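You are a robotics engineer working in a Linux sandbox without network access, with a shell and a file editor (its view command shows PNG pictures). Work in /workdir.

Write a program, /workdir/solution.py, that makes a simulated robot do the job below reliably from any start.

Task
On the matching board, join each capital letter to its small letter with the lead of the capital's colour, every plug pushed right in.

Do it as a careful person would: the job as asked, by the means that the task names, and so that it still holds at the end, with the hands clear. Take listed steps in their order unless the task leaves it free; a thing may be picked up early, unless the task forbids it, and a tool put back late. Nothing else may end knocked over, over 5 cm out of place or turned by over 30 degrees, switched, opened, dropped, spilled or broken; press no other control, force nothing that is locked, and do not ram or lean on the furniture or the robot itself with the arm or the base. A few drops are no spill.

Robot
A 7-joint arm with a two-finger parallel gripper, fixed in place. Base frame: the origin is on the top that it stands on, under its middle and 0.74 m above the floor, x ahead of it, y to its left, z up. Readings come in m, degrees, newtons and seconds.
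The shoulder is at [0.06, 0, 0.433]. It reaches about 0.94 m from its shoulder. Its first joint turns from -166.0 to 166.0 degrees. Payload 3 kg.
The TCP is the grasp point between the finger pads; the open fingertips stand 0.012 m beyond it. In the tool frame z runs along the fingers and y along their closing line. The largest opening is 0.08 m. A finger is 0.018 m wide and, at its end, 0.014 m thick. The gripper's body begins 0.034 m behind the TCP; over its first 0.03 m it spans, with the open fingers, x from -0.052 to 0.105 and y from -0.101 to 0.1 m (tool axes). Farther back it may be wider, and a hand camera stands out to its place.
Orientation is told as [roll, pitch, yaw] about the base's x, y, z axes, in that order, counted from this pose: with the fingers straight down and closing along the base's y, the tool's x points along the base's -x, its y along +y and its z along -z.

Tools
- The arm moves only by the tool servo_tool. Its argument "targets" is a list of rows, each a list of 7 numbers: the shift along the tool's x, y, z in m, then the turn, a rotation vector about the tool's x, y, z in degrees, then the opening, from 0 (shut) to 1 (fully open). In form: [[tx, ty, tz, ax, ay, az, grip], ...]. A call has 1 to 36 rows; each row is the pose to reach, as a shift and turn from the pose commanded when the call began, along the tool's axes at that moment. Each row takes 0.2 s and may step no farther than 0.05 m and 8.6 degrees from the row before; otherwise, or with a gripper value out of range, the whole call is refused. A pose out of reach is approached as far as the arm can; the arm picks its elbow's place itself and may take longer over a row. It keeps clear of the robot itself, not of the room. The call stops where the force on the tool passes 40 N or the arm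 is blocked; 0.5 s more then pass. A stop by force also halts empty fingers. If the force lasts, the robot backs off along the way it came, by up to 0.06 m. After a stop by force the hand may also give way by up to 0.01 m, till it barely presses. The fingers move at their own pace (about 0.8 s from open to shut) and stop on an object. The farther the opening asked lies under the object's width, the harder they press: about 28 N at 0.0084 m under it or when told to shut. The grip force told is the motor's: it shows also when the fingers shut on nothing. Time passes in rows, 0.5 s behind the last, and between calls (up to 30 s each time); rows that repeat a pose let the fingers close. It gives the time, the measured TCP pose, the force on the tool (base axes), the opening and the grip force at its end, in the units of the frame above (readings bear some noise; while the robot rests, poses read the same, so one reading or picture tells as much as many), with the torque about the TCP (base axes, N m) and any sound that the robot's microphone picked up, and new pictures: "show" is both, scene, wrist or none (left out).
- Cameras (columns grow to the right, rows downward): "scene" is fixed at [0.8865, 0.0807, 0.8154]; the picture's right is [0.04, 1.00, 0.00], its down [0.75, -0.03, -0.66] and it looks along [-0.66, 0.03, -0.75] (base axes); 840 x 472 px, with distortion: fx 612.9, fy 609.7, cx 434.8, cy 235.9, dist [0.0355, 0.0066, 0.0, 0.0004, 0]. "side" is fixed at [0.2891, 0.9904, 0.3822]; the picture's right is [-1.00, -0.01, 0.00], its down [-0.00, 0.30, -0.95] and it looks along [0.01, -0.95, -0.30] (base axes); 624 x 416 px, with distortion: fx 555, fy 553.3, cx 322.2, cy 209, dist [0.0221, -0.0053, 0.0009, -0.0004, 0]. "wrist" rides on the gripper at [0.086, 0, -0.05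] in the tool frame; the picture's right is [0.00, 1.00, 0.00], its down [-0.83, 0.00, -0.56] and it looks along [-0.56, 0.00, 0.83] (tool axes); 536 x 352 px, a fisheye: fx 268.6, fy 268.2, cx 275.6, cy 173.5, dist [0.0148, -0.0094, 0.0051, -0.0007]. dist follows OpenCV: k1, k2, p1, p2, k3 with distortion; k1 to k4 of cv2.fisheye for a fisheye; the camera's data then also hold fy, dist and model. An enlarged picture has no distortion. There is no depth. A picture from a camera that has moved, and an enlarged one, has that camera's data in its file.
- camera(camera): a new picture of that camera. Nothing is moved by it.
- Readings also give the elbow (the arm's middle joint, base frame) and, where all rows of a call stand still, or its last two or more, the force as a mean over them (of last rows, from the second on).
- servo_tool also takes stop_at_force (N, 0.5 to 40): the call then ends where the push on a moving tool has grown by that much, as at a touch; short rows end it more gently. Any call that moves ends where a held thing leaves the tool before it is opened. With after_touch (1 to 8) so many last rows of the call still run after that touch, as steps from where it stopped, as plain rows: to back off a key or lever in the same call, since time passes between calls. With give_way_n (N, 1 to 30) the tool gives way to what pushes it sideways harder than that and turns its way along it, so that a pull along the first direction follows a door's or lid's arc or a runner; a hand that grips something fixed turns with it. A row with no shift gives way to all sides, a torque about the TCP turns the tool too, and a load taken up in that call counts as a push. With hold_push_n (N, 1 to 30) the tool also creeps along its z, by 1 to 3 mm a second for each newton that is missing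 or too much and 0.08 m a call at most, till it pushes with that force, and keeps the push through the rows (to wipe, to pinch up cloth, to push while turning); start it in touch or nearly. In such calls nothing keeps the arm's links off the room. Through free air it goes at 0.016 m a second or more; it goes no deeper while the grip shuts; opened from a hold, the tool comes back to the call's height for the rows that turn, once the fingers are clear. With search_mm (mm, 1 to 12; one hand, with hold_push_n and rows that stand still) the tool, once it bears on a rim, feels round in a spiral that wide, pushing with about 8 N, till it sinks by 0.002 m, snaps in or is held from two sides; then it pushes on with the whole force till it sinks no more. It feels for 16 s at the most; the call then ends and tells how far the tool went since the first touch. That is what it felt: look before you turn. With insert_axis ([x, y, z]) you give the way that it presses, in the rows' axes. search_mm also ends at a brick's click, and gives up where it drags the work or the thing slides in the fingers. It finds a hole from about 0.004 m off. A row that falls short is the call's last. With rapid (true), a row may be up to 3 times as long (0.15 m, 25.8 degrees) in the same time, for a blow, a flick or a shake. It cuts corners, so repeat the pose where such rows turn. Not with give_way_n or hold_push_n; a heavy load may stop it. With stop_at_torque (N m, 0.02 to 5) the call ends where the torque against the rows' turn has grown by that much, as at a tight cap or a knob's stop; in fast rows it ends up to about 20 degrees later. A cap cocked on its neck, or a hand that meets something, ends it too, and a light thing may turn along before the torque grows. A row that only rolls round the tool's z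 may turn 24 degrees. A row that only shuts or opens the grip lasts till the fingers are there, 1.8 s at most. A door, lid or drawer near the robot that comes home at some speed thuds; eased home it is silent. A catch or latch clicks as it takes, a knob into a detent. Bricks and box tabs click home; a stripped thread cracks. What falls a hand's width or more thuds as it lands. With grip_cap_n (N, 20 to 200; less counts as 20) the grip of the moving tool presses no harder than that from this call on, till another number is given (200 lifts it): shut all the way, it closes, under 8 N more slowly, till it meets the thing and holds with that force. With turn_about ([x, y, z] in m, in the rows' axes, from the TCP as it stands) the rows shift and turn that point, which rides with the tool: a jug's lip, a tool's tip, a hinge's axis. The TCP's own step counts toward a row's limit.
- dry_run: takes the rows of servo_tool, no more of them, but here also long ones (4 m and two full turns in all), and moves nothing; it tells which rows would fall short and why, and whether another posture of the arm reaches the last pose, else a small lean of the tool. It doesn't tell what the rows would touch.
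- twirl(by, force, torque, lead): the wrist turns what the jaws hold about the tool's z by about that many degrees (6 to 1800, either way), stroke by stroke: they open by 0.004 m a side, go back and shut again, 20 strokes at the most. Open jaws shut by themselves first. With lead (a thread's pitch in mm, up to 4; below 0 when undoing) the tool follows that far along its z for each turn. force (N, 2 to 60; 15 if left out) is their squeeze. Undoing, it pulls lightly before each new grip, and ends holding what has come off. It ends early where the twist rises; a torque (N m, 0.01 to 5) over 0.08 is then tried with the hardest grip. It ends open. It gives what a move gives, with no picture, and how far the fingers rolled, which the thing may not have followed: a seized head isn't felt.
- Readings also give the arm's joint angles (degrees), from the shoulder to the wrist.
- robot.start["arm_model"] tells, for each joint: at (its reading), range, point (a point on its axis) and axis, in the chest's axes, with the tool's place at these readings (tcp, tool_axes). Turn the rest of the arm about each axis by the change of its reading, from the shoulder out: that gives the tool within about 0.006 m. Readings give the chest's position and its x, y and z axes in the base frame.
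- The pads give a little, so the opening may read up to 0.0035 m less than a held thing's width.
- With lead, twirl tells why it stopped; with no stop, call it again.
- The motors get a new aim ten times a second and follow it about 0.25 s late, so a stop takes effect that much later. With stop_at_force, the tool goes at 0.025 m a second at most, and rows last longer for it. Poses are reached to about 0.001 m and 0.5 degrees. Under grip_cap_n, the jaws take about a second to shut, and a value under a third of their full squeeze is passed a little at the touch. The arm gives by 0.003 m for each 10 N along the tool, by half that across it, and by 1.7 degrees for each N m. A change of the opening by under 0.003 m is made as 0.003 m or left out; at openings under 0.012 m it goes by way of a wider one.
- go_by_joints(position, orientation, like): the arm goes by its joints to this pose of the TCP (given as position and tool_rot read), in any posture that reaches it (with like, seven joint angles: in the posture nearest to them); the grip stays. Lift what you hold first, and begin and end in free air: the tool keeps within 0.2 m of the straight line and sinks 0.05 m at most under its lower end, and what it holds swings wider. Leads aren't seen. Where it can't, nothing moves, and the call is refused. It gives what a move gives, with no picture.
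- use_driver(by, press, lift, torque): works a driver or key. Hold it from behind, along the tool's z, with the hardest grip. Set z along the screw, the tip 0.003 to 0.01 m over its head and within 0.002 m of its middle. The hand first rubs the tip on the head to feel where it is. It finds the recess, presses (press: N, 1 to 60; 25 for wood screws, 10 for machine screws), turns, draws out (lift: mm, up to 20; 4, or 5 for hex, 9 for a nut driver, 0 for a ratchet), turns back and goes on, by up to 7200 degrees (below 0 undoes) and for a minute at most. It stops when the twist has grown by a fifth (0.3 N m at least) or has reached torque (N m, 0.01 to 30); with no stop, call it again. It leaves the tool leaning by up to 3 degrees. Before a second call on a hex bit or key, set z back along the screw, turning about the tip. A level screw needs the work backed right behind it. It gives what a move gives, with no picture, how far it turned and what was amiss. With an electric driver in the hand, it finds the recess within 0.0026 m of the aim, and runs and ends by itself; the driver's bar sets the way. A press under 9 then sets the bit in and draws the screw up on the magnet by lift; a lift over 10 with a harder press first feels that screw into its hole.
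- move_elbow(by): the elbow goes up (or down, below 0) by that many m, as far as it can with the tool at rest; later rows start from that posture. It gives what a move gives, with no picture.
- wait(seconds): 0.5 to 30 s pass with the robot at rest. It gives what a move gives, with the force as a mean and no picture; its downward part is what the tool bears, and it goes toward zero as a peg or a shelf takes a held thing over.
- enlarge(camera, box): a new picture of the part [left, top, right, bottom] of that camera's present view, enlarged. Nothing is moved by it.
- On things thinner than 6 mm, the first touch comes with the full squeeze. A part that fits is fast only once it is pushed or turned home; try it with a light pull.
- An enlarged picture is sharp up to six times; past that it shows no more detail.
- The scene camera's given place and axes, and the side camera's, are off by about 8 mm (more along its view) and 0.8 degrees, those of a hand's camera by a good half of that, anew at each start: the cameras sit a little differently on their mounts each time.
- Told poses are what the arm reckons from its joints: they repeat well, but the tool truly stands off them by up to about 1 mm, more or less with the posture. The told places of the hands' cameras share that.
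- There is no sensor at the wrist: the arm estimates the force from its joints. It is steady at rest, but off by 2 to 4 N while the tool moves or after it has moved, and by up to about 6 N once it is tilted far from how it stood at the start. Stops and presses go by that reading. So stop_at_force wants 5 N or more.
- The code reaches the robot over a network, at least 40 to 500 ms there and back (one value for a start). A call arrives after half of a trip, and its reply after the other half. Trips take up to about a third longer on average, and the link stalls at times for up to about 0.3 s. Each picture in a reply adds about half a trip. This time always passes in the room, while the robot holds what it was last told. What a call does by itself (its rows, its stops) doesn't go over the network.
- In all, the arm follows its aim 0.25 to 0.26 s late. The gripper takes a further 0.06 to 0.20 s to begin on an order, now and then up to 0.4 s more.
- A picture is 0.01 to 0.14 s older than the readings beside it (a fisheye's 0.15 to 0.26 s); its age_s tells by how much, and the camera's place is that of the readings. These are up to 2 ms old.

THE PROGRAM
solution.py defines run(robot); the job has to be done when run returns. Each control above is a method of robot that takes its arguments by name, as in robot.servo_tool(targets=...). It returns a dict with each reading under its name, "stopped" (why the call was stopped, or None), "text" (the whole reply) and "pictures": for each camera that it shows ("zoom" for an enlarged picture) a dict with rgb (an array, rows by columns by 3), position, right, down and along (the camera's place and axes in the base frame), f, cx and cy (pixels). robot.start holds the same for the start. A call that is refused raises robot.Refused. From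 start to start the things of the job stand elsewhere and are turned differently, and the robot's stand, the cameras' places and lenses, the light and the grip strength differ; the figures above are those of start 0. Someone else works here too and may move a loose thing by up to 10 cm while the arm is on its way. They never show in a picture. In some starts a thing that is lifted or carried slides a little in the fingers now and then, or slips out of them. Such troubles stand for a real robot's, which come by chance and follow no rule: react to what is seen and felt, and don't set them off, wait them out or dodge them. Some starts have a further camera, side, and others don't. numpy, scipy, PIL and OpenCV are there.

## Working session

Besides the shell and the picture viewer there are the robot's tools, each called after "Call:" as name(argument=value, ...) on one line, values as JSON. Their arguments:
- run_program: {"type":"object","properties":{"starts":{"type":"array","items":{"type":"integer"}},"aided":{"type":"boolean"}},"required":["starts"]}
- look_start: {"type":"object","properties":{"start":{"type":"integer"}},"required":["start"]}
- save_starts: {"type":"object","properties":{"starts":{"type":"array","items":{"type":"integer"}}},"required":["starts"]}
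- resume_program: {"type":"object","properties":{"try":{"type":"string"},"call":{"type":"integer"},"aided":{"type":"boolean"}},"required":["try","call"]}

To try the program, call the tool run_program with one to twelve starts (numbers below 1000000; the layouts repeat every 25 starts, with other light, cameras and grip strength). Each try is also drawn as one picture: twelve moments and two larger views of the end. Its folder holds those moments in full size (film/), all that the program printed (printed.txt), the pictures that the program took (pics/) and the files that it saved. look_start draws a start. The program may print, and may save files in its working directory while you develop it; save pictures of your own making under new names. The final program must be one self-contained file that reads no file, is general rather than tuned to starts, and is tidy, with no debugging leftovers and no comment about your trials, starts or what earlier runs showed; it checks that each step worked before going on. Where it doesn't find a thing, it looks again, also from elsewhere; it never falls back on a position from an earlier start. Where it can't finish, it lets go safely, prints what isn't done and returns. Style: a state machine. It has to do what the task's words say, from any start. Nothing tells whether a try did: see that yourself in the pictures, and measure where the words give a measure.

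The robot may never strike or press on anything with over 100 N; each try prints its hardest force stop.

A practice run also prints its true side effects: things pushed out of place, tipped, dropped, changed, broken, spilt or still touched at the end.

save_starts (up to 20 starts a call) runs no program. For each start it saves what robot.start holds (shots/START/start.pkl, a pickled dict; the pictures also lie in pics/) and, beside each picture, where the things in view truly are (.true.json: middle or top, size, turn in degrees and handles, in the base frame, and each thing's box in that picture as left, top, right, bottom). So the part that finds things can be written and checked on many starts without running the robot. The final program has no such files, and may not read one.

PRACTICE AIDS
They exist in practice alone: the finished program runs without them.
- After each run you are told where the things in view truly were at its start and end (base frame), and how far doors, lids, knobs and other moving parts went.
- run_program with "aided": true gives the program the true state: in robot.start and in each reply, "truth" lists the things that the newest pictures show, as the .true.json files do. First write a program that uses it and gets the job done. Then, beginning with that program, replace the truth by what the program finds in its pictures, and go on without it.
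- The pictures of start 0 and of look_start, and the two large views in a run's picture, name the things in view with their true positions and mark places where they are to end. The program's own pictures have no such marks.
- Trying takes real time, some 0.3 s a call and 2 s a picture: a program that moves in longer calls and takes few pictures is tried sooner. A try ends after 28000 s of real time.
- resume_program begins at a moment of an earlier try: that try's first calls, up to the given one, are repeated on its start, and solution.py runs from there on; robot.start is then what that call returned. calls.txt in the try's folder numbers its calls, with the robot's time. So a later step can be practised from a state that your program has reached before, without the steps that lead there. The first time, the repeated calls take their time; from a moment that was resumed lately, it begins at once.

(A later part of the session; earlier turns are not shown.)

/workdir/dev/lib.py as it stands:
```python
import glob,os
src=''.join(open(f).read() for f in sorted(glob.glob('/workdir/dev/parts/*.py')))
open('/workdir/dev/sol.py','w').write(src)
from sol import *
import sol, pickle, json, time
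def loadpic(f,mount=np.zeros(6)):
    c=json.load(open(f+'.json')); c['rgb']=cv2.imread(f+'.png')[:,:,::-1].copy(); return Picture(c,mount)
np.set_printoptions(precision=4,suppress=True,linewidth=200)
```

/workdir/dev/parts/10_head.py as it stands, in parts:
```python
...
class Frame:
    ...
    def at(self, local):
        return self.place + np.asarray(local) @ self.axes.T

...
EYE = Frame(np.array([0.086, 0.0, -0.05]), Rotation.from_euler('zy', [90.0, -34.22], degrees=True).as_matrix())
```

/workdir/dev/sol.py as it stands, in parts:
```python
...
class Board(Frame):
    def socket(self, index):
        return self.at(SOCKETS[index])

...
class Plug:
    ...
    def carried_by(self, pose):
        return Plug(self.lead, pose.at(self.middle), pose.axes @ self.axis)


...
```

```bash
cd /workdir; head -150 runs/011_start0/printed.txt | cut -c1-230
```

```text
#0 t0 survey 
#3 t3 study 
     board [0.3336 0.1612 0.0407] 98.2 table [-0.2   -0.47   0.575  0.65 ] [ 0.0014 -0.0031  0.0118  0.0062  0.0002  0.003 ]
#15 t18 choose 
#15 t18 seek blue>D
     near (b [0.4304 0.427  0.0058] az143 dip-0.8) (b [0.4054 0.3939 0.0053] az144 dip2.5)
#25 t32 grasp blue>D
     grasp cost 0.1 yaw -37 lean 50 open 0.023 cord False (b [0.4304 0.427  0.0058] az143 dip-0.8) -> (b [0.4299 0.4271 0.0073] az144 dip-1.6) [27.4, 50.7, 10.0, 103.6, 48.2, 56.6, 33.1]
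     #37 STOP stopped in row 7: the force on the tool changed by [0.4376, 0.4229, 0.015] F [-0.6, 0.4, -0.2]
     descend True dz 0.0004
     held True a48.5 side0.1 tip[18.1  0.2 32.7] gap 0.0106 []
#41 t56 carry blue>D
#57 t56 relay blue>D
#61 t69 let_go blue>D
#62 t70 back_off blue>D
#63 t74 seek blue>D
     near (b [0.3841 0.3813 0.0073] az-112 dip-2.3) (b [0.2577 0.5061 0.0132] az173 dip23.6)
#73 t85 grasp blue>D
     grasp cost 0.3 yaw 68 lean 50 open 0.023 cord False (b [0.3841 0.3813 0.0073] az-112 dip-2.3) -> (b [0.3841 0.3814 0.0059] az-112 dip-0.2) [43.9, 58.2, 12.4, 86.1, -20.2, 87.3, -2.1]
     #83 STOP stopped in row 8: the force on the tool changed by [0.3878, 0.3914, 0.0151] F [-0.3, -0.6, -1.8]
     descend True dz 0.0006
     held True a50.1 side-0.1 tip[17.3  0.1 35. ] gap 0.011 []
#87 t105 carry blue>D
#90 t118 align blue>D
     held True a50.1 side0.6 tip[16.9  0.6 34.6] gap 0.011 []
     held True a50.1 side0.7 tip[17.   0.6 34.6] gap 0.011 []
#96 t122 push blue>D
     #100 STOP stopped in row 8: the force on the tool changed by [0.3042, 0.2578, 0.0781] F [-2.3, -1.7, -2.3]
     held True a50.1 side0.7 tip[16.9  0.6 34.6] gap 0.011 []
     push misses 1 turn 0 tip [0.0003 0.0005 0.0116] [35.4, 31.3, 3.5, 136.0, 22.8, 50.4, -170.9]
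#102 t129 push blue>D
     #106 STOP stopped in row 8: the force on the tool changed by [0.3063, 0.2584, 0.0779] F [-1.1, -0.8, -1.1]
     held True a50.1 side0.7 tip[16.9  0.6 34.6] gap 0.011 []
     push misses 2 turn 0 tip [ 0.0001 -0.0021  0.0125] [34.9, 31.3, 3.8, 135.7, 22.4, 50.6, -170.6]
#108 t136 push blue>D
     #112 STOP stopped in row 7: the force on the tool changed by [0.3023, 0.258, 0.0779] F [-1.6, -0.6, -1.2]
     push misses 3 turn 0 tip [-0.0005  0.0024  0.0116] [34.5, 31.2, 4.4, 136.2, 22.0, 50.2, -170.8]
#113 t143 relay blue>D
     #127 STOP stopped in row 19: the arm was blocked (forearm on [0.229, 0.41, 0.0419] F [-0.4, -1.0, 0.9]
#127 t161 let_go blue>D
#128 t162 back_off blue>D
#129 t166 seek blue>D
     near (b [0.1287 0.4491 0.0031] az176 dip-4.5) (b [0.1802 0.4302 0.0067] az109 dip-4.0)
#145 t181 grasp blue>D
     grasp cost 0.0 yaw -4 lean 50 open 0.023 cord False (b [0.1287 0.4491 0.0031] az176 dip-4.5) -> (b [0.1293 0.4484 0.0068] az175 dip-0.2) [26.2, 50.0, 36.9, 127.4, 26.4, 38.0, 37.7]
     #156 STOP stopped in row 8: the force on the tool changed by [0.139, 0.4486, 0.0151] F [-2.1, -0.2, -1.4]
     descend True dz 0.0007
     held True a49.8 side-0.1 tip[17.3  0.1 34.8] gap 0.011 []
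#160 t203 carry blue>D
#176 t203 relay blue>D
#180 t216 let_go blue>D
#181 t218 back_off blue>D
#182 t222 seek blue>D
     near (b [0.1468 0.3852 0.0059] az37 dip0.1)
#192 t234 grasp blue>D
     grasp cost 0.2 yaw -143 lean 50 open 0.023 cord False (b [0.1468 0.3852 0.0059] az37 dip0.1) -> (b [0.1463 0.3851 0.0063] az37 dip0.2) [36.8, 44.7, 43.0, 152.0, -135.1, 74.4, -19.6]
     #202 STOP stopped in row 7: the force on the tool changed by [0.1385, 0.3802, 0.0149] F [-0.5, -0.4, 3.2]
     descend True dz 0.0004
     held True a50.4 side1.3 tip[17.1  1.  34.7] gap 0.011 []
#206 t257 carry blue>D
#209 t268 align blue>D
     held True a50.4 side1.8 tip[17.1  1.2 34.7] gap 0.011 []
     held True a50.4 side2.2 tip[17.1  1.4 34.7] gap 0.011 []
#215 t272 push blue>D
     #219 STOP stopped in row 10: the force on the tool changed b [0.304, 0.2578, 0.0765] F [0.0, -1.0, -1.3]
     held True a50.4 side2.1 tip[17.1  1.4 34.7] gap 0.011 []
     push misses 1 turn 0 tip [-0.0004  0.0002  0.0117] [57.6, 32.9, -16.5, 134.7, 35.6, 55.8, -182.2]
#221 t280 push blue>D
     #225 STOP stopped in row 10: the force on the tool changed b [0.3063, 0.2588, 0.0777] F [-2.2, -0.6, -2.2]
     held True a50.4 side2.0 tip[17.1  1.3 34.7] gap 0.011 []
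     push misses 2 turn 0 tip [ 0.0001 -0.0016  0.0124] [56.8, 32.7, -15.9, 134.7, 35.4, 55.4, -181.9]
#227 t287 push blue>D
     #231 STOP stopped in row 10: the force on the tool changed b [0.3012, 0.2575, 0.0772] F [-1.5, -0.7, -2.6]
     push misses 3 turn 0 tip [-0.0004  0.0015  0.0115] [56.0, 32.5, -15.0, 135.3, 35.4, 54.9, -181.9]
#232 t295 relay blue>D
     #239 STOP stopped in row 4: the arm was blocked (forearm on  [0.1828, 0.4269, 0.033] F [-1.4, -0.4, 0.4]
#239 t315 let_go blue>D
#240 t316 back_off blue>D
#241 t320 seek blue>D
     near (b [0.1769 0.4709 0.0062] az75 dip-0.0) (b [0.1806 0.4348 0.0053] az140 dip-0.2)
#257 t336 grasp blue>D
     grasp cost 1.1 yaw -28 lean 50 open 0.027 cord False (b [0.1806 0.4348 0.0053] az140 dip-0.2) -> (b [0.1803 0.4351 0.0091] az140 dip-5.9) [14.3, 49.9, 42.0, 134.5, 46.1, 24.4, 31.2]
     #267 STOP stopped in row 8: the force on the tool changed by [0.1878, 0.4296, 0.015] F [0.0, -0.7, -0.8]
     descend True dz 0.0005
     held True a44.2 side-0.4 tip[17.7 -0.  27. ] gap 0.0108 []
#271 t358 carry blue>D
#287 t358 relay blue>D
#291 t371 let_go blue>D
#292 t372 back_off blue>D
#293 t376 seek blue>D
     near (b [-0.0168  0.4315  0.006 ] az-151 dip-0.2)
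#303 t389 grasp blue>D
     grasp cost 0.0 yaw 29 lean 50 open 0.023 cord False (b [-0.0168  0.4315  0.006 ] az-151 dip-0.2) -> (b [-0.0168  0.4311  0.0066] az-151 dip-0.3) [36.9, 57.2, 43.5, 124.3, -0.7, 45.9, 48.5]
     #313 STOP stopped in row 8: the force on the tool changed by [-0.0078, 0.4375, 0.0148] F [0.1, 0.3, -2.5]
     descend True dz 0.0004
     held True a50.4 side1.0 tip[16.5  0.8 34.5] gap 0.011 []
#317 t410 carry blue>D
#320 t424 align blue>D
     held True a50.4 side1.1 tip[17.3  0.9 35.4] gap 0.011 []
     held True a50.4 side1.2 tip[17.3  0.9 35.5] gap 0.011 []
#326 t428 push blue>D
     #330 STOP stopped in row 9: the force on the tool changed by [0.3039, 0.2578, 0.0777] F [-1.4, -0.4, -1.4]
     held True a50.4 side1.3 tip[17.3  0.9 35.5] gap 0.011 []
     push misses 1 turn 0 tip [0.0002 0.0003 0.0122] [-40.2, 80.6, 64.3, 131.6, -59.4, 75.2, -113.3]
#332 t435 push blue>D
     #336 STOP stopped in row 8: the force on the tool changed by [0.3063, 0.2583, 0.0787] F [-0.8, 0.5, -1.5]
     held True a50.4 side1.2 tip[17.3  0.9 35.5] gap 0.011 []
     push misses 2 turn 0 tip [-0.0002 -0.0022  0.0119] [-40.5, 80.3, 64.1, 131.6, -59.2, 74.5, -113.7]
#338 t442 push blue>D
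     #343 heard snap [0.3047, 0.2581, 0.0617] F [-0.7, -4.8, 18.1]
     push misses 2 turn 0 tip [ 0.     -0.0004 -0.0167] [-38.0, 81.5, 60.5, 129.5, -61.1, 72.6, -114.5]
#344 t452 release blue>D
#349 t459 choose blue>D
#349 t459 seek green>C
     near (y [ 0.3297 -0.2133  0.0053] az-81 dip-3.8) (y [ 0.3706 -0.2068  0.0048] az-81 dip0.4) (g [ 0.4962 -0.1987  0.0064] az-111 dip0.0) (g [ 0.4579 -0.1836  0.0069] az-111 dip-2.8)
#359 t473 grasp green>C
     grasp cost 0.0 yaw 69 lean 50 open 0.023 cord False (g [ 0.4962 -0.1987  0.0064] az-111 dip0.0) -> (g [ 0.4964 -0.198   0.0054] az-111 dip0.5) [-51.7, 53.5, 42.3, 121.5, -89.8, 82.1, -15.2]
     #369 STOP stopped in row 8: the force on the tool changed by [0.5007, -0.1885, 0.0151] F [-1.6, -0.4, -1.4]
     descend True dz 0.0006
     held True a50.2 side-0.3 tip[16.6  0.1 34.4] gap 0.011 []
#373 t495 carry green>C
#376 t510 align green>C
     held True a50.2 side0.8 tip[16.9  0.6 34.7] gap 0.011 []
     held True a50.2 side0.6 tip[16.4  0.5 34.2] gap 0.011 []
#382 t514 push green>C
     #386 STOP stopped in row 7: the force on the tool changed by [0.3146, 0.1932, 0.0769] F [-0.8, 0.3, -2.2]
     held True a50.2 side0.7 tip[16.4  0.6 34.2] gap 0.011 []
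     push misses 1 turn 0 tip [0.0005 0.0002 0.0117] [25.4, 29.5, 5.2, 140.9, 15.5, 48.4, -172.5]
#388 t521 push green>C
     #392 STOP stopped in row 7: the force on the tool changed by [0.3159, 0.1929, 0.0771] F [-1.4, 0.2, -1.2]
     held True a50.2 side0.6 tip[16.4  0.5 34.1] gap 0.011 []
     push misses 2 turn 0 tip [ 0.     -0.0022  0.0119] [25.0, 29.6, 5.4, 140.5, 14.7, 48.7, -172.4]
#394 t528 push green>C
     #398 STOP stopped in row 9: the force on the tool changed by [0.3116, 0.1919, 0.0761] F [-1.4, -1.2, -2.0]
     push misses 3 turn 0 tip [-0.0001  0.0022  0.0119] [24.3, 29.2, 6.2, 141.5, 15.0, 47.8, -172.9]
#399 t535 relay green>C
     #405 STOP stopped in row 16: the arm was blocked (hand on so [0.1631, 0.4008, 0.0479] F [0.6, -0.2, 0.8]
#405 t552 let_go green>C
#406 t553 back_off green>C
#407 t556 seek green>C
     near (g [0.1362 0.3872 0.0072] az137 dip1.0) (g [0.1585 0.3958 0.0092] az54 dip16.5) (b [0.1734 0.5012 0.0071] az115 dip5.5)
#423 t573 grasp green>C
     grasp cost 4.2 yaw -126 lean 20 open 0.023 cord False (g [0.1585 0.3958 0.0092] az54 dip16.5) -> (g [0.1583 0.395  0.0097] az54 dip17.3) [26.9, 40.1, 37.0, 141.7, -126.6, 28.2, -55.9]
     #436 STOP stopped in row 7: the force on the tool changed by [0.1585, 0.3962, 0.0149] F [-2.0, -0.4, 3.9]
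     descend True dz 0.0005
     held True a20.3 side-0.0 tip[23.   0.2 17.9] gap 0.0113 []
#440 t599 carry green>C
#440 t599 relay green>C
#447 t624 let_go green>C
#448 t626 back_off green>C
```

View /workdir/runs/011_start0/film.png

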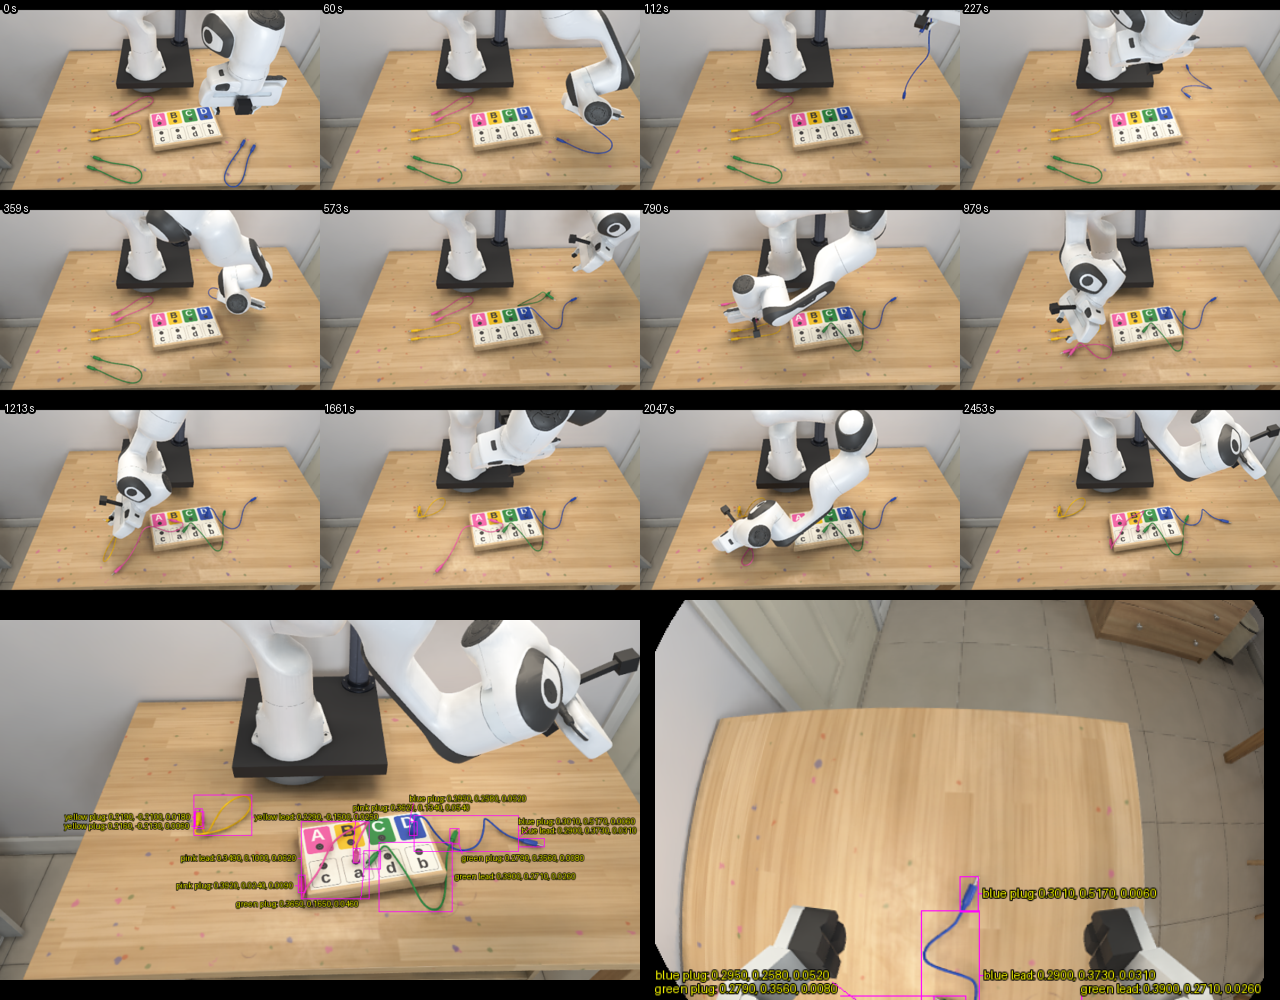

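```bash
cd /workdir; grep -c "" runs/011_start0/printed.txt; grep -E "snap|blocked|push misses|release|regain" runs/011_start0/printed.txt | cut -c1-150 | sed -n 14,80p; cd dev; cat > t16.py <<'E'
from lib import *
L=pickle.load(open('../runs/011_start0/log.pkl','rb')); names=['pink','yellow','green','blue']
def hand(pic):
    A=Rotation.from_matrix(np.column_stack([pic['right'],pic['down'],pic['along']])).as_matrix()@EYE.axes.T
    return Frame(np.array(pic['position'])-A@EYE.place,A)
for k,e in enumerate(L):
    if e['who']=='measure_held' and e['state'] in('align',) and e['n']<900:
        nxt=next(x for x in L[k+1:] if x.get('held') is not None)
        p=Plug(0,*nxt['held']).carried_by(hand(e['pic']))
        T=[t for t in e['truth'] if t['name']==names[e['lead']]+' plug']
        t=min(T,key=lambda t:np.linalg.norm(p.at(0.012)-t['centre'])) if T else None
        b=Board(*nxt['board']); tb=[(t['centre'],t['yaw']) for t in e['truth'] if 'board' in t['name']]
        print(e['n'],'plug',p.at(0.012),t and (t['centre'],t['tilt']),'socket',b.socket(e['socket']),tb)
E
python3 t16.py
```

```text
548
     push misses 1 turn 0 tip [0.0005 0.0002 0.0117] [25.4, 29.5, 5.2, 140.9, 15.5, 48.4, -172.5]
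     push misses 2 turn 0 tip [ 0.     -0.0022  0.0119] [25.0, 29.6, 5.4, 140.5, 14.7, 48.7, -172.4]
     push misses 3 turn 0 tip [-0.0001  0.0022  0.0119] [24.3, 29.2, 6.2, 141.5, 15.0, 47.8, -172.9]
     #405 STOP stopped in row 16: the arm was blocked (hand on so [0.1631, 0.4008, 0.0479] F [0.6, -0.2, 0.8]
     push misses 0 turn 0 tip [ 0.0007 -0.0085 -0.0128] [20.1, 34.3, 9.2, 137.8, 11.2, 46.8, -173.4]
#487 t688 release green>C
     push misses 1 turn 0 tip [0.0001 0.0002 0.012 ] [40.4, 30.5, -23.6, 144.9, 21.2, 50.2, -192.9]
     push misses 2 turn 0 tip [-0.0004 -0.0022  0.0121] [39.7, 30.5, -23.1, 144.5, 20.6, 50.3, -192.6]
     push misses 3 turn 0 tip [-0.0006  0.0016  0.0118] [39.0, 30.1, -22.4, 145.2, 20.2, 49.8, -192.3]
     push misses 0 turn 0 tip [ 0.0004 -0.0017 -0.0047] [124.7, -55.8, -127.4, 140.5, -52.7, 66.0, -139.8]
#912 t1032 release pink>A
     #943 STOP stopped in row 2: the arm was blocked; the command [0.3697, -0.1969, 0.0533] F [-0.8, -0.7, -1.5]
#977 t1146 regain_board yellow>B
#983 t1160 regain_board yellow>B
#989 t1174 regain_board yellow>B
#995 t1187 regain_board yellow>B
#1001 t1201 regain_board yellow>B
#1036 t1273 regain_board yellow>B
#1074 t1347 regain_board yellow>B
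#1151 t1475 regain_board yellow>B
     push misses 1 turn 0 tip [-0.0004  0.0006  0.0117] [-31.6, 46.3, 44.5, 133.8, -31.4, 59.7, -146.8]
     push misses 2 turn 0 tip [ 0.0001 -0.0021  0.0115] [-31.5, 46.3, 44.4, 133.7, -31.4, 59.2, -146.4]
     push misses 2 turn 0 tip [ 0.0001  0.0013 -0.0122] [-29.6, 49.4, 41.5, 132.4, -33.7, 57.3, -146.0]
#1594 t2085 release pink>a
     #1806 STOP stopped in row 10: the arm was blocked (forearm on [0.2973, 0.5062, 0.046] F [-0.9, -0.8, 1.7]
     #1832 STOP stopped in row 9: the arm was blocked (forearm on  [0.2966, 0.5062, 0.0452] F [-1.0, -1.5, 2.8]
     #1858 STOP stopped in row 9: the arm was blocked (forearm on  [0.2967, 0.506, 0.0454] F [-0.2, -1.0, 2.6]
     #1884 STOP stopped in row 9: the arm was blocked (forearm on  [0.2966, 0.5063, 0.0449] F [-0.8, 0.2, 3.6]
92 plug [0.2961 0.2529 0.1124] ([0.297, 0.254, 0.112], 8) socket [0.2957 0.2552 0.0404] [([0.332, 0.162, 0.02], 98.0)]
96 plug [0.2961 0.2558 0.0784] ([0.297, 0.257, 0.078], 8) socket [0.2961 0.2554 0.0407] [([0.332, 0.162, 0.02], 98.0)]
211 plug [0.2979 0.2561 0.1102] ([0.298, 0.257, 0.11], 1) socket [0.2954 0.2552 0.0404] [([0.332, 0.162, 0.02], 98.0)]
215 plug [0.2963 0.256  0.0791] ([0.296, 0.257, 0.079], 2) socket [0.2958 0.2554 0.0406] [([0.332, 0.162, 0.02], 98.0)]
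322 plug [0.2965 0.2544 0.1098] ([0.296, 0.256, 0.11], 4) socket [0.2956 0.2554 0.0403] [([0.332, 0.162, 0.02], 98.0)]
326 plug [0.2956 0.2557 0.0789] ([0.295, 0.257, 0.079], 4) socket [0.2957 0.2554 0.0404] [([0.332, 0.162, 0.02], 98.0)]
378 plug [0.3048 0.19   0.1101] ([0.306, 0.191, 0.11], 6) socket [0.3053 0.1902 0.0405] [([0.332, 0.162, 0.02], 98.0)]
382 plug [0.3057 0.1907 0.0794] ([0.307, 0.192, 0.079], 6) socket [0.3053 0.1902 0.0405] [([0.332, 0.162, 0.02], 98.0)]
478 plug [0.3047 0.1891 0.1122] ([0.308, 0.191, 0.113], 17) socket [0.305  0.1912 0.0407] [([0.332, 0.163, 0.02], 98.0)]
482 plug [0.3058 0.1916 0.0783] ([0.309, 0.193, 0.079], 17) socket [0.3048 0.1912 0.0405] [([0.332, 0.163, 0.02], 98.0)]
843 plug [0.3227 0.0604 0.1117] ([0.324, 0.061, 0.112], 5) socket [0.3245 0.0603 0.0402] [([0.332, 0.163, 0.02], 98.0)]
847 plug [0.3244 0.0604 0.0787] ([0.325, 0.061, 0.079], 6) socket [0.3245 0.0603 0.0403] [([0.332, 0.163, 0.02], 98.0)]
```

```bash
cd /workdir; ls; ls dev dev/parts runs; wc -l dev/parts/*.py dev/debug.py; cat dev/parts/10_head.py dev/parts/20_picture.py
```

```text
dev
pics
runs
shots
solution.py
start0
v
dev:
base.py
cal.pkl
debug.py
e1.py
e2.py
e3.py
e4.py
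e5.py
e6.py
kin.py
lib.py
mk.sh
mont.py
parts
sol.py
t1.py
t10.py
t11.py
t12.py
t13.py
t14.py
t15.py
t16.py
t2.py
t3.py
t4.py
t5.py
t6.py
t7.py
t8.py
t9.py
truth.py

dev/parts:
10_head.py
20_picture.py
30_board.py
40_print.py
50_plugs.py
60_arm.py
70_plan.py
80_job.py

runs:
003_start0
004_start0
005_start0
006_start0
007_start0
008_start0
008_start12
008_start13
008_start16
008_start19
008_start2
008_start20
008_start22
008_start23
008_start5
008_start8
008_start9
009_start0
010_start0
011_start0
  122 dev/parts/10_head.py
   77 dev/parts/20_picture.py
  121 dev/parts/30_board.py
   70 dev/parts/40_print.py
  171 dev/parts/50_plugs.py
  180 dev/parts/60_arm.py
  262 dev/parts/70_plan.py
  403 dev/parts/80_job.py
   79 dev/debug.py
 1485 total
"""Join each capital on the matching board to its small letter with the lead of its colour.

A plug that lies on the table is gripped with the hand leaning along it, so that a quarter
turn of the hand stands it upright.  All measuring is done with the hand camera, which is
first calibrated on the board's sockets.  The capitals are plugged first, since the hand
passes low over the small letters' row on its way to them.  See class Job for the states.
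"""
from collections import Counter
from dataclasses import dataclass, field, replace
from itertools import product

import cv2
import numpy as np
from scipy import ndimage
from scipy.optimize import least_squares, linear_sum_assignment
from scipy.spatial.transform import Rotation, Slerp

UP = np.array([0.0, 0.0, 1.0])

# The robot.
TOOL_DOWN = np.diag([-1.0, 1.0, -1.0])
SHOULDER = np.array([0.06, 0.0, 0.433])
WRIST = 0.207               # behind the TCP
WIDEST = 0.08
STAND_MIDDLE, STAND_HALF = np.array([-0.025, 0.047, 0.0]), np.array([0.175, 0.177, 0.10])
TRAVEL_HEIGHT = 0.23

# The board, in its own axes: u along the rows, v toward the capitals, origin on its face.
LETTERS = 'ABCD'
BOARD_MIDDLE = np.array([0.0, 0.002])
BOARD_HALF = np.array([0.14, 0.085])
BOARD_HEIGHT = 0.04
COLUMNS = np.array([-1.5, -0.5, 0.5, 1.5]) * 0.066
ROW_V = 0.024
SOCKETS = np.array([[u, v, 0.0] for v in (ROW_V, -ROW_V) for u in COLUMNS])
DISC_RADIUS = 0.008
TILE_V = 0.041
TILE_HALF = np.array([0.031, 0.037])

# A plug, measured back from its shoulder (where the pin leaves the barrel).
PIN = 0.014
BARREL = 0.028
RELIEF = 0.010
PLUG_RADIUS = 0.006
CORD_RADIUS = 0.002
TETHER = 0.265               # from a socket to its lead's free plug, with the cord drawn out

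# The grasp that can take a plug to its socket.
PICK_LEAN = 50.0            # the most that the hand can lean with its fingers on the table
GRIP_ANGLE = 54.0           # the best angle between the fingers and a line across the plug
GRIP_BACK = 0.0235

HANG_HEIGHT = 0.44          # of the TCP, for a lead to hang clear of the board
HOVER = 0.045               # of the pin over its socket, for the first look
MOST_TRIES = 8              # at one plug


# ----------------------------------------------------------------------------- geometry

def unit(v):
    return np.asarray(v, float) / max(np.linalg.norm(v), 1e-12)


def heading(degrees, dip=0.0):
    """The unit vector with this compass angle that points down by dip degrees."""
    a, d = np.radians(degrees), np.radians(dip)
    return np.array([np.cos(a) * np.cos(d), np.sin(a) * np.cos(d), -np.sin(d)])


def azimuth(v):
    return np.degrees(np.arctan2(v[1], v[0]))


def wrap(degrees):
    return (degrees + 180.0) % 360.0 - 180.0


def turned(rotvec):
    return Rotation.from_rotvec(rotvec).as_matrix()


def level(p, z=0.0):
    return np.array([p[0], p[1], z])


def square(middle, half):
    return middle + half * np.array([[-1, -1, 0], [-1, 1, 0], [1, -1, 0], [1, 1, 0]])


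def box_gap(points, middle, half):
    """How far points lie outside an upright box (below 0 inside)."""
    over = np.abs(points - middle) - half
    return np.linalg.norm(np.maximum(over, 0), axis=-1) + np.minimum(over.max(-1), 0)


def segment_gap(points, start, end):
    """How far points lie from a straight piece."""
    way = end - start
    part = np.clip((points - start) @ way / max(way @ way, 1e-12), 0.0, 1.0)
    return np.linalg.norm(points - start - part[..., None] * way, axis=-1)


@dataclass
class Frame:
    place: np.ndarray
    axes: np.ndarray

    def at(self, local):
        return self.place + np.asarray(local) @ self.axes.T

    def local(self, points):
        return (np.asarray(points) - self.place) @ self.axes

    def shifted(self, way):
        return replace(self, place=self.place + way)

    def nudged(self, change):
        return replace(self, place=self.place + change[:3], axes=turned(change[3:6]) @ self.axes)


EYE = Frame(np.array([0.086, 0.0, -0.05]), Rotation.from_euler('zy', [90.0, -34.22], degrees=True).as_matrix())


# ----------------------------------------------------------------------------- pictures

class Picture:
    """An enlarged (pinhole) picture; mount is the camera's error on the hand."""

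    def __init__(self, data, mount):
        self.rgb = np.asarray(data['rgb'], np.float32)
        self.f, self.centre = data['f'], np.array([data['cx'], data['cy']])
        self.told_place = np.array(data['position'], float)
        axes = np.column_stack([data['right'], data['down'], data['along']])
        self.told_axes = Rotation.from_matrix(axes).as_matrix()
        self.masks = {}
        self.remount(mount)

    def remount(self, mount):
        self.place = self.told_place + self.told_axes @ mount[:3]
        self.axes = self.told_axes @ turned(mount[3:])

    def project(self, points):
        local = (np.asarray(points) - self.place) @ self.axes
        return self.centre + self.f * local[..., :2] / np.maximum(local[..., 2:], 1e-4)

    def shows(self, points, border=2):
        pixels = self.project(points)
        return np.all((pixels > border) & (pixels < np.array(self.rgb.shape[1::-1]) - 1 - border), -1)

    def ray(self, pixel):
        return unit(self.axes @ np.append((pixel - self.centre) / self.f, 1.0))

    def on_level(self, pixels, z):
        """Where the rays through these pixels come down to the height z."""
        rays = np.column_stack([(pixels - self.centre) / self.f, np.ones(len(pixels))]) @ self.axes.T
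        return self.place + rays * ((z - self.place[2]) / np.minimum(rays[:, 2], -1e-3))[:, None]

    def pixel_size(self, point):
        return max((point - self.place) @ self.axes[:, 2], 0.02) / self.f

    def sample(self, points, image=None):
        """The picture's values at a 2-D array of points in space."""
        return pick(self.rgb if image is None else image, self.project(points))


def pick(image, pixels):
    pixels = pixels.astype(np.float32)
    return cv2.remap(image, pixels[..., 0], pixels[..., 1], cv2.INTER_LINEAR, borderMode=cv2.BORDER_REPLICATE)


class Grid:
    """A level raster in the base frame: rows run along x, columns along y."""

    def __init__(self, low, high, step):
        self.low, self.step = np.array(low[:2], float), step
        self.x, self.y = np.meshgrid(np.arange(low[0], high[0], step), np.arange(low[1], high[1], step),
                                     indexing='ij')

    def points(self, z):
        return np.stack([self.x, self.y, np.full_like(self.x, z)], -1)

    def point(self, row, column, z=0.0):
        return np.array([self.x[row, column], self.y[row, column], z])

    def read(self, image, points, outside=0.0):
        cells = (np.asarray(points)[..., :2].reshape(-1, 2) - self.low) / self.step
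        values = ndimage.map_coordinates(image, cells.T, order=1, cval=outside, output=np.float32)
        return values.reshape(np.shape(points)[:-1])


def chroma(rgb):
    """Colour without brightness, as two numbers; dark pixels are drawn toward grey."""
    r, g, b = np.moveaxis(rgb, -1, 0)
    return np.stack([r - g, (r + g - 2 * b) * 0.577], -1) / (r + g + b + 25.0)[..., None]


def shifted(image, cells):
    return cv2.warpAffine(image, np.float32([[1, 0, -cells[1]], [0, 1, -cells[0]]]), image.shape[1::-1])
```

```bash
cd /workdir; cat dev/parts/30_board.py dev/parts/40_print.py
```

```text
# ----------------------------------------------------------------------------- the board

class Board(Frame):
    def socket(self, index):
        return self.at(SOCKETS[index])

    def gap(self, points):
        """How far points lie outside the board's outline, seen from above."""
        return box_gap(self.local(points)[..., :2], BOARD_MIDDLE, BOARD_HALF)

    def face(self, picture, middle, half, step):
        """A part of the print, upright and to scale."""
        u, v = np.meshgrid(np.arange(-half[0], half[0] + step / 2, step), np.arange(half[1], -half[1] - step / 2, -step))
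        return picture.sample(self.at(np.stack([middle[0] + u, middle[1] + v, 0 * u], -1)))


def spot_board(picture):
    """The board's rough place: a row of four vivid tiles beside a row of white ones."""
    grid = Grid((0.05, -0.8), (0.75, 0.8), 0.004)
    points = grid.points(BOARD_HEIGHT)
    seen = picture.shows(points)
    rgb = picture.sample(points)
    colour = chroma(rgb)
    light = rgb.sum(-1)
    warm = seen & (colour[..., 1] > 0.12)
    if warm.sum() < 500:
        return None
    wood = np.median(colour[warm], axis=0)
    along = np.clip(colour @ wood / (wood @ wood), 0.0, 1.15)
    vivid = np.clip(np.linalg.norm(colour - along[..., None] * wood, axis=-1) / 0.1, 0, 1) * seen
    white = np.clip(1.6 - 2 * along, 0, 1) * (1 - vivid) * (light > 0.9 * np.median(light[warm])) * seen
    vivid, white = (cv2.GaussianBlur(m.astype(np.float32), (0, 0), 3.0) for m in (vivid, white))
    best = (0.0, None)
    for yaw in range(0, 360, 3):
        u, v = heading(yaw)[:2] / grid.step, heading(yaw + 90)[:2] / grid.step
        tiles = np.array([shifted(vivid, c * u + 0.04 * v) for c in COLUMNS])
        paper = np.array([shifted(white, c * u - 0.04 * v) for c in COLUMNS])
        score = (tiles.min(0) + tiles.mean(0)) * (paper.min(0) + paper.mean(0)) / 4
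        row, column = np.unravel_index(score.argmax(), score.shape)
        if score[row, column] > best[0]:
            best = (score[row, column], Board(grid.point(row, column, BOARD_HEIGHT), turned(np.radians(yaw) * UP)))
    return best[1] if best[0] > 0.12 else None


def find_disc(picture, board, index, reach):
    """The middle of a socket's dark disc, in the board's axes, or None if it isn't plain to see."""
    middle = SOCKETS[index][:2].copy()
    if not picture.shows(board.socket(index)):
        return None
    step = 0.0004
    value = board.face(picture, middle, [reach + 0.012] * 2, step).max(-1)
    radius = np.hypot(*np.meshgrid(*[np.arange(-29, 30) * step] * 2))
    ring = ((radius > 0.0035) & (radius < 0.0072)).astype(np.float32)
    around = ((radius > 0.009) & (radius < 0.0115)).astype(np.float32)
    match = cv2.matchTemplate(np.log(value + 20), around / around.sum() - ring / ring.sum(), cv2.TM_CCORR)
    row, column = np.unravel_index(match.argmax(), match.shape)
    if match[row, column] < 0.2:
        return None
    middle += np.array([column - (match.shape[1] - 1) / 2, (match.shape[0] - 1) / 2 - row]) * step
    angles = np.radians(np.arange(0, 360, 5))
    spokes = np.column_stack([np.cos(angles), np.sin(angles)])
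    radii = np.arange(-0.003, 0.00301, 0.0001) + DISC_RADIUS
    for _ in range(2):
        flat = middle + spokes[:, None] * radii[:, None]
        points = board.at(np.concatenate([flat, 0 * flat[..., :1]], -1))
        profile = picture.sample(points).max(-1)
        dark, light = np.median(profile[:, :12], axis=1), np.median(profile[:, -12:], axis=1)
        share = np.clip((profile - dark[:, None]) / np.maximum(light - dark, 1)[:, None], 0, 1)
        edge = radii[-1] + 0.00005 - share.sum(1) * 0.0001
        usable = (light > 1.3 * dark + 5) & (dark < 1.3 * np.percentile(dark, 30) + 10) & picture.shows(points).all(1)
        terms = np.column_stack([spokes, np.ones(len(spokes))])
        good = usable
        for limit in (0.0012, 0.0006, 0.0004, 0.0003):
            if good.sum() < 0.55 * len(spokes):
                return None
            circle = np.linalg.lstsq(terms[good], edge[good], rcond=None)[0]
            good = usable & (np.abs(terms @ circle - edge) < limit)
        middle += circle[:2]
    return np.append(middle, 0.0) if abs(circle[2] - DISC_RADIUS) < 0.001 else None


def sight_sockets(picture, board, indices, reach):
    """(picture, socket, pixel) for each of these sockets that the picture shows."""
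    found = [(i, find_disc(picture, board, i, reach)) for i in indices]
    return [(picture, i, picture.project(board.at(disc))) for i, disc in found if disc is not None]


def sighting_errors(sightings, board):
    """How far, in mm across the view, the sockets are seen from where this board has them."""
    return np.array([(picture.project(board.socket(i)) - pixel) * picture.pixel_size(board.socket(i)) * 1000
                     for picture, i, pixel in sightings])


def fit_board(sightings, board, slack=0.01):
    """The board's pose that fits the sightings best; it may move by about slack."""
    def errors(change):
        moved = board.nudged(change)
        tipped = moved.axes[:2, 2] / 0.01
        lifted = (moved.place[2] - BOARD_HEIGHT) / 0.002
        return np.concatenate([sighting_errors(sightings, moved).ravel() / 0.1, tipped, [lifted],
                               change[:2] / slack, [change[5] * 0.1 / slack]])

    return board.nudged(least_squares(errors, np.zeros(6), loss='soft_l1', f_scale=2.0, x_scale=0.001).x)


def calibrate(sightings, board):
    """The hand camera's error on its mount, and the board's pose, from views on all sides."""
    pictures = {picture for picture, _, _ in sightings}

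    def errors(x):
        for picture in pictures:
            picture.remount(x[6:])
        moved = board.nudged(x[:6])
        return np.concatenate([sighting_errors(sightings, moved).ravel() / 0.3, x[6:9] / 0.006, x[9:] / 0.012,
                               [(moved.place[2] - BOARD_HEIGHT) / 0.002]])

    x = least_squares(errors, np.zeros(12), loss='soft_l1', f_scale=2.0, x_scale=0.001).x
    errors(x)
    return x[6:], board.nudged(x[:6])


# ----------------------------------------------------------------------------- letters and colours

def glyph(ink):
    """A letter's largest blot, cut to its outline and scaled to a square, and its height in cells."""
    count, labels, stats, _ = cv2.connectedComponentsWithStats(ink.astype(np.uint8))
    if count < 2:
        return np.zeros((24, 24), np.float32)
    biggest = 1 + stats[1:, cv2.CC_STAT_AREA].argmax()
    left, top, width, height = stats[biggest, :4]
    blot = (labels[top:top + height, left:left + width] == biggest).astype(np.float32)
    square = cv2.GaussianBlur(cv2.resize(blot, (24, 24), interpolation=cv2.INTER_AREA), (0, 0), 1.2)
    return unit(square - square.mean())


def model_glyph(letter):
    canvas = np.zeros((160, 160), np.uint8)
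    cv2.putText(canvas, letter, (30, 120), cv2.FONT_HERSHEY_SIMPLEX, 4, 1, 15)
    return glyph(canvas)


def read_row(pictures, board, sockets, letters):
    """The socket, among those of one row, that each of the letters is printed beside."""
    likeness = np.zeros((len(letters), len(sockets)))
    for picture in pictures:
        for k, index in enumerate(sockets):
            middle = SOCKETS[index][:2] + [0.0, np.sign(SOCKETS[index][1]) * 0.028]
            patch = board.face(picture, middle, [0.019, 0.0185], 0.0005)
            border = np.concatenate([patch[:, :3], patch[:, -3:]], 1).reshape(-1, 3)
            contrast = np.linalg.norm(patch - np.median(border, axis=0), axis=-1)
            seen = glyph(contrast > 0.5 * np.percentile(contrast, 95))
            likeness[:, k] += [(seen * model_glyph(letter)).sum() for letter in letters]
    return [sockets[k] for k in linear_sum_assignment(-likeness)[1]]


class Palette:
    """The capitals' colours, by which the leads are told from each other and from the table."""

    def __init__(self, pictures, board, capitals):
        patches = [[board.face(picture, SOCKETS[index][:2] + [side, 0.0], [0.004, 0.006], 0.001)
                    for picture in pictures for side in (-0.018, 0.018)] for index in capitals]
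        self.colours = np.median(chroma(np.array(patches)).reshape(len(capitals), -1, 2), axis=1)
        self.wood = np.median([wood_colour(picture) for picture in pictures], axis=0)

    def share(self, rgb, lead):
        """From 0 to 1: how much each pixel has this lead's colour rather than any other."""
        own = self.colours[lead]
        others = np.vstack([np.delete(self.colours, lead, 0), self.wood, [0.0, 0.0], [0.0, 0.0]])
        toward = (own - others) / ((own - others) ** 2).sum(1, keepdims=True)
        progress = (chroma(rgb) @ toward.T - (others * toward).sum(1)).min(-1)
        return np.clip(2.0 * progress - 0.4, 0.0, 1.0).astype(np.float32)

    def tiles_fit(self, picture, board, capitals):
        """Whether the picture shows the capitals' tiles where this board has them."""
        shares = []
        for lead, index in enumerate(capitals):
            corners = board.at([[SOCKETS[index][0] + u, v, 0.0] for u in (-0.021, 0.021) for v in (0.016, 0.066)])
            shares += list(self.share(picture.sample(corners[None])[0], lead)[picture.shows(corners)])
        return len(shares) >= 3 and np.mean(np.array(shares) > 0.4) > 0.65

    def mask(self, picture, lead):
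        if lead not in picture.masks:
            picture.masks[lead] = self.share(cv2.GaussianBlur(picture.rgb, (0, 0), 0.7), lead)
        return picture.masks[lead]


def wood_colour(picture):
    colour = chroma(picture.rgb[::4, ::4]).reshape(-1, 2)
    warm = (colour[:, 1] > 0.09) & (colour[:, 1] < 0.27) & (colour[:, 0] > 0.0)
    return np.median(colour[warm], axis=0) if warm.sum() > 100 else np.array([0.07, 0.14])
```

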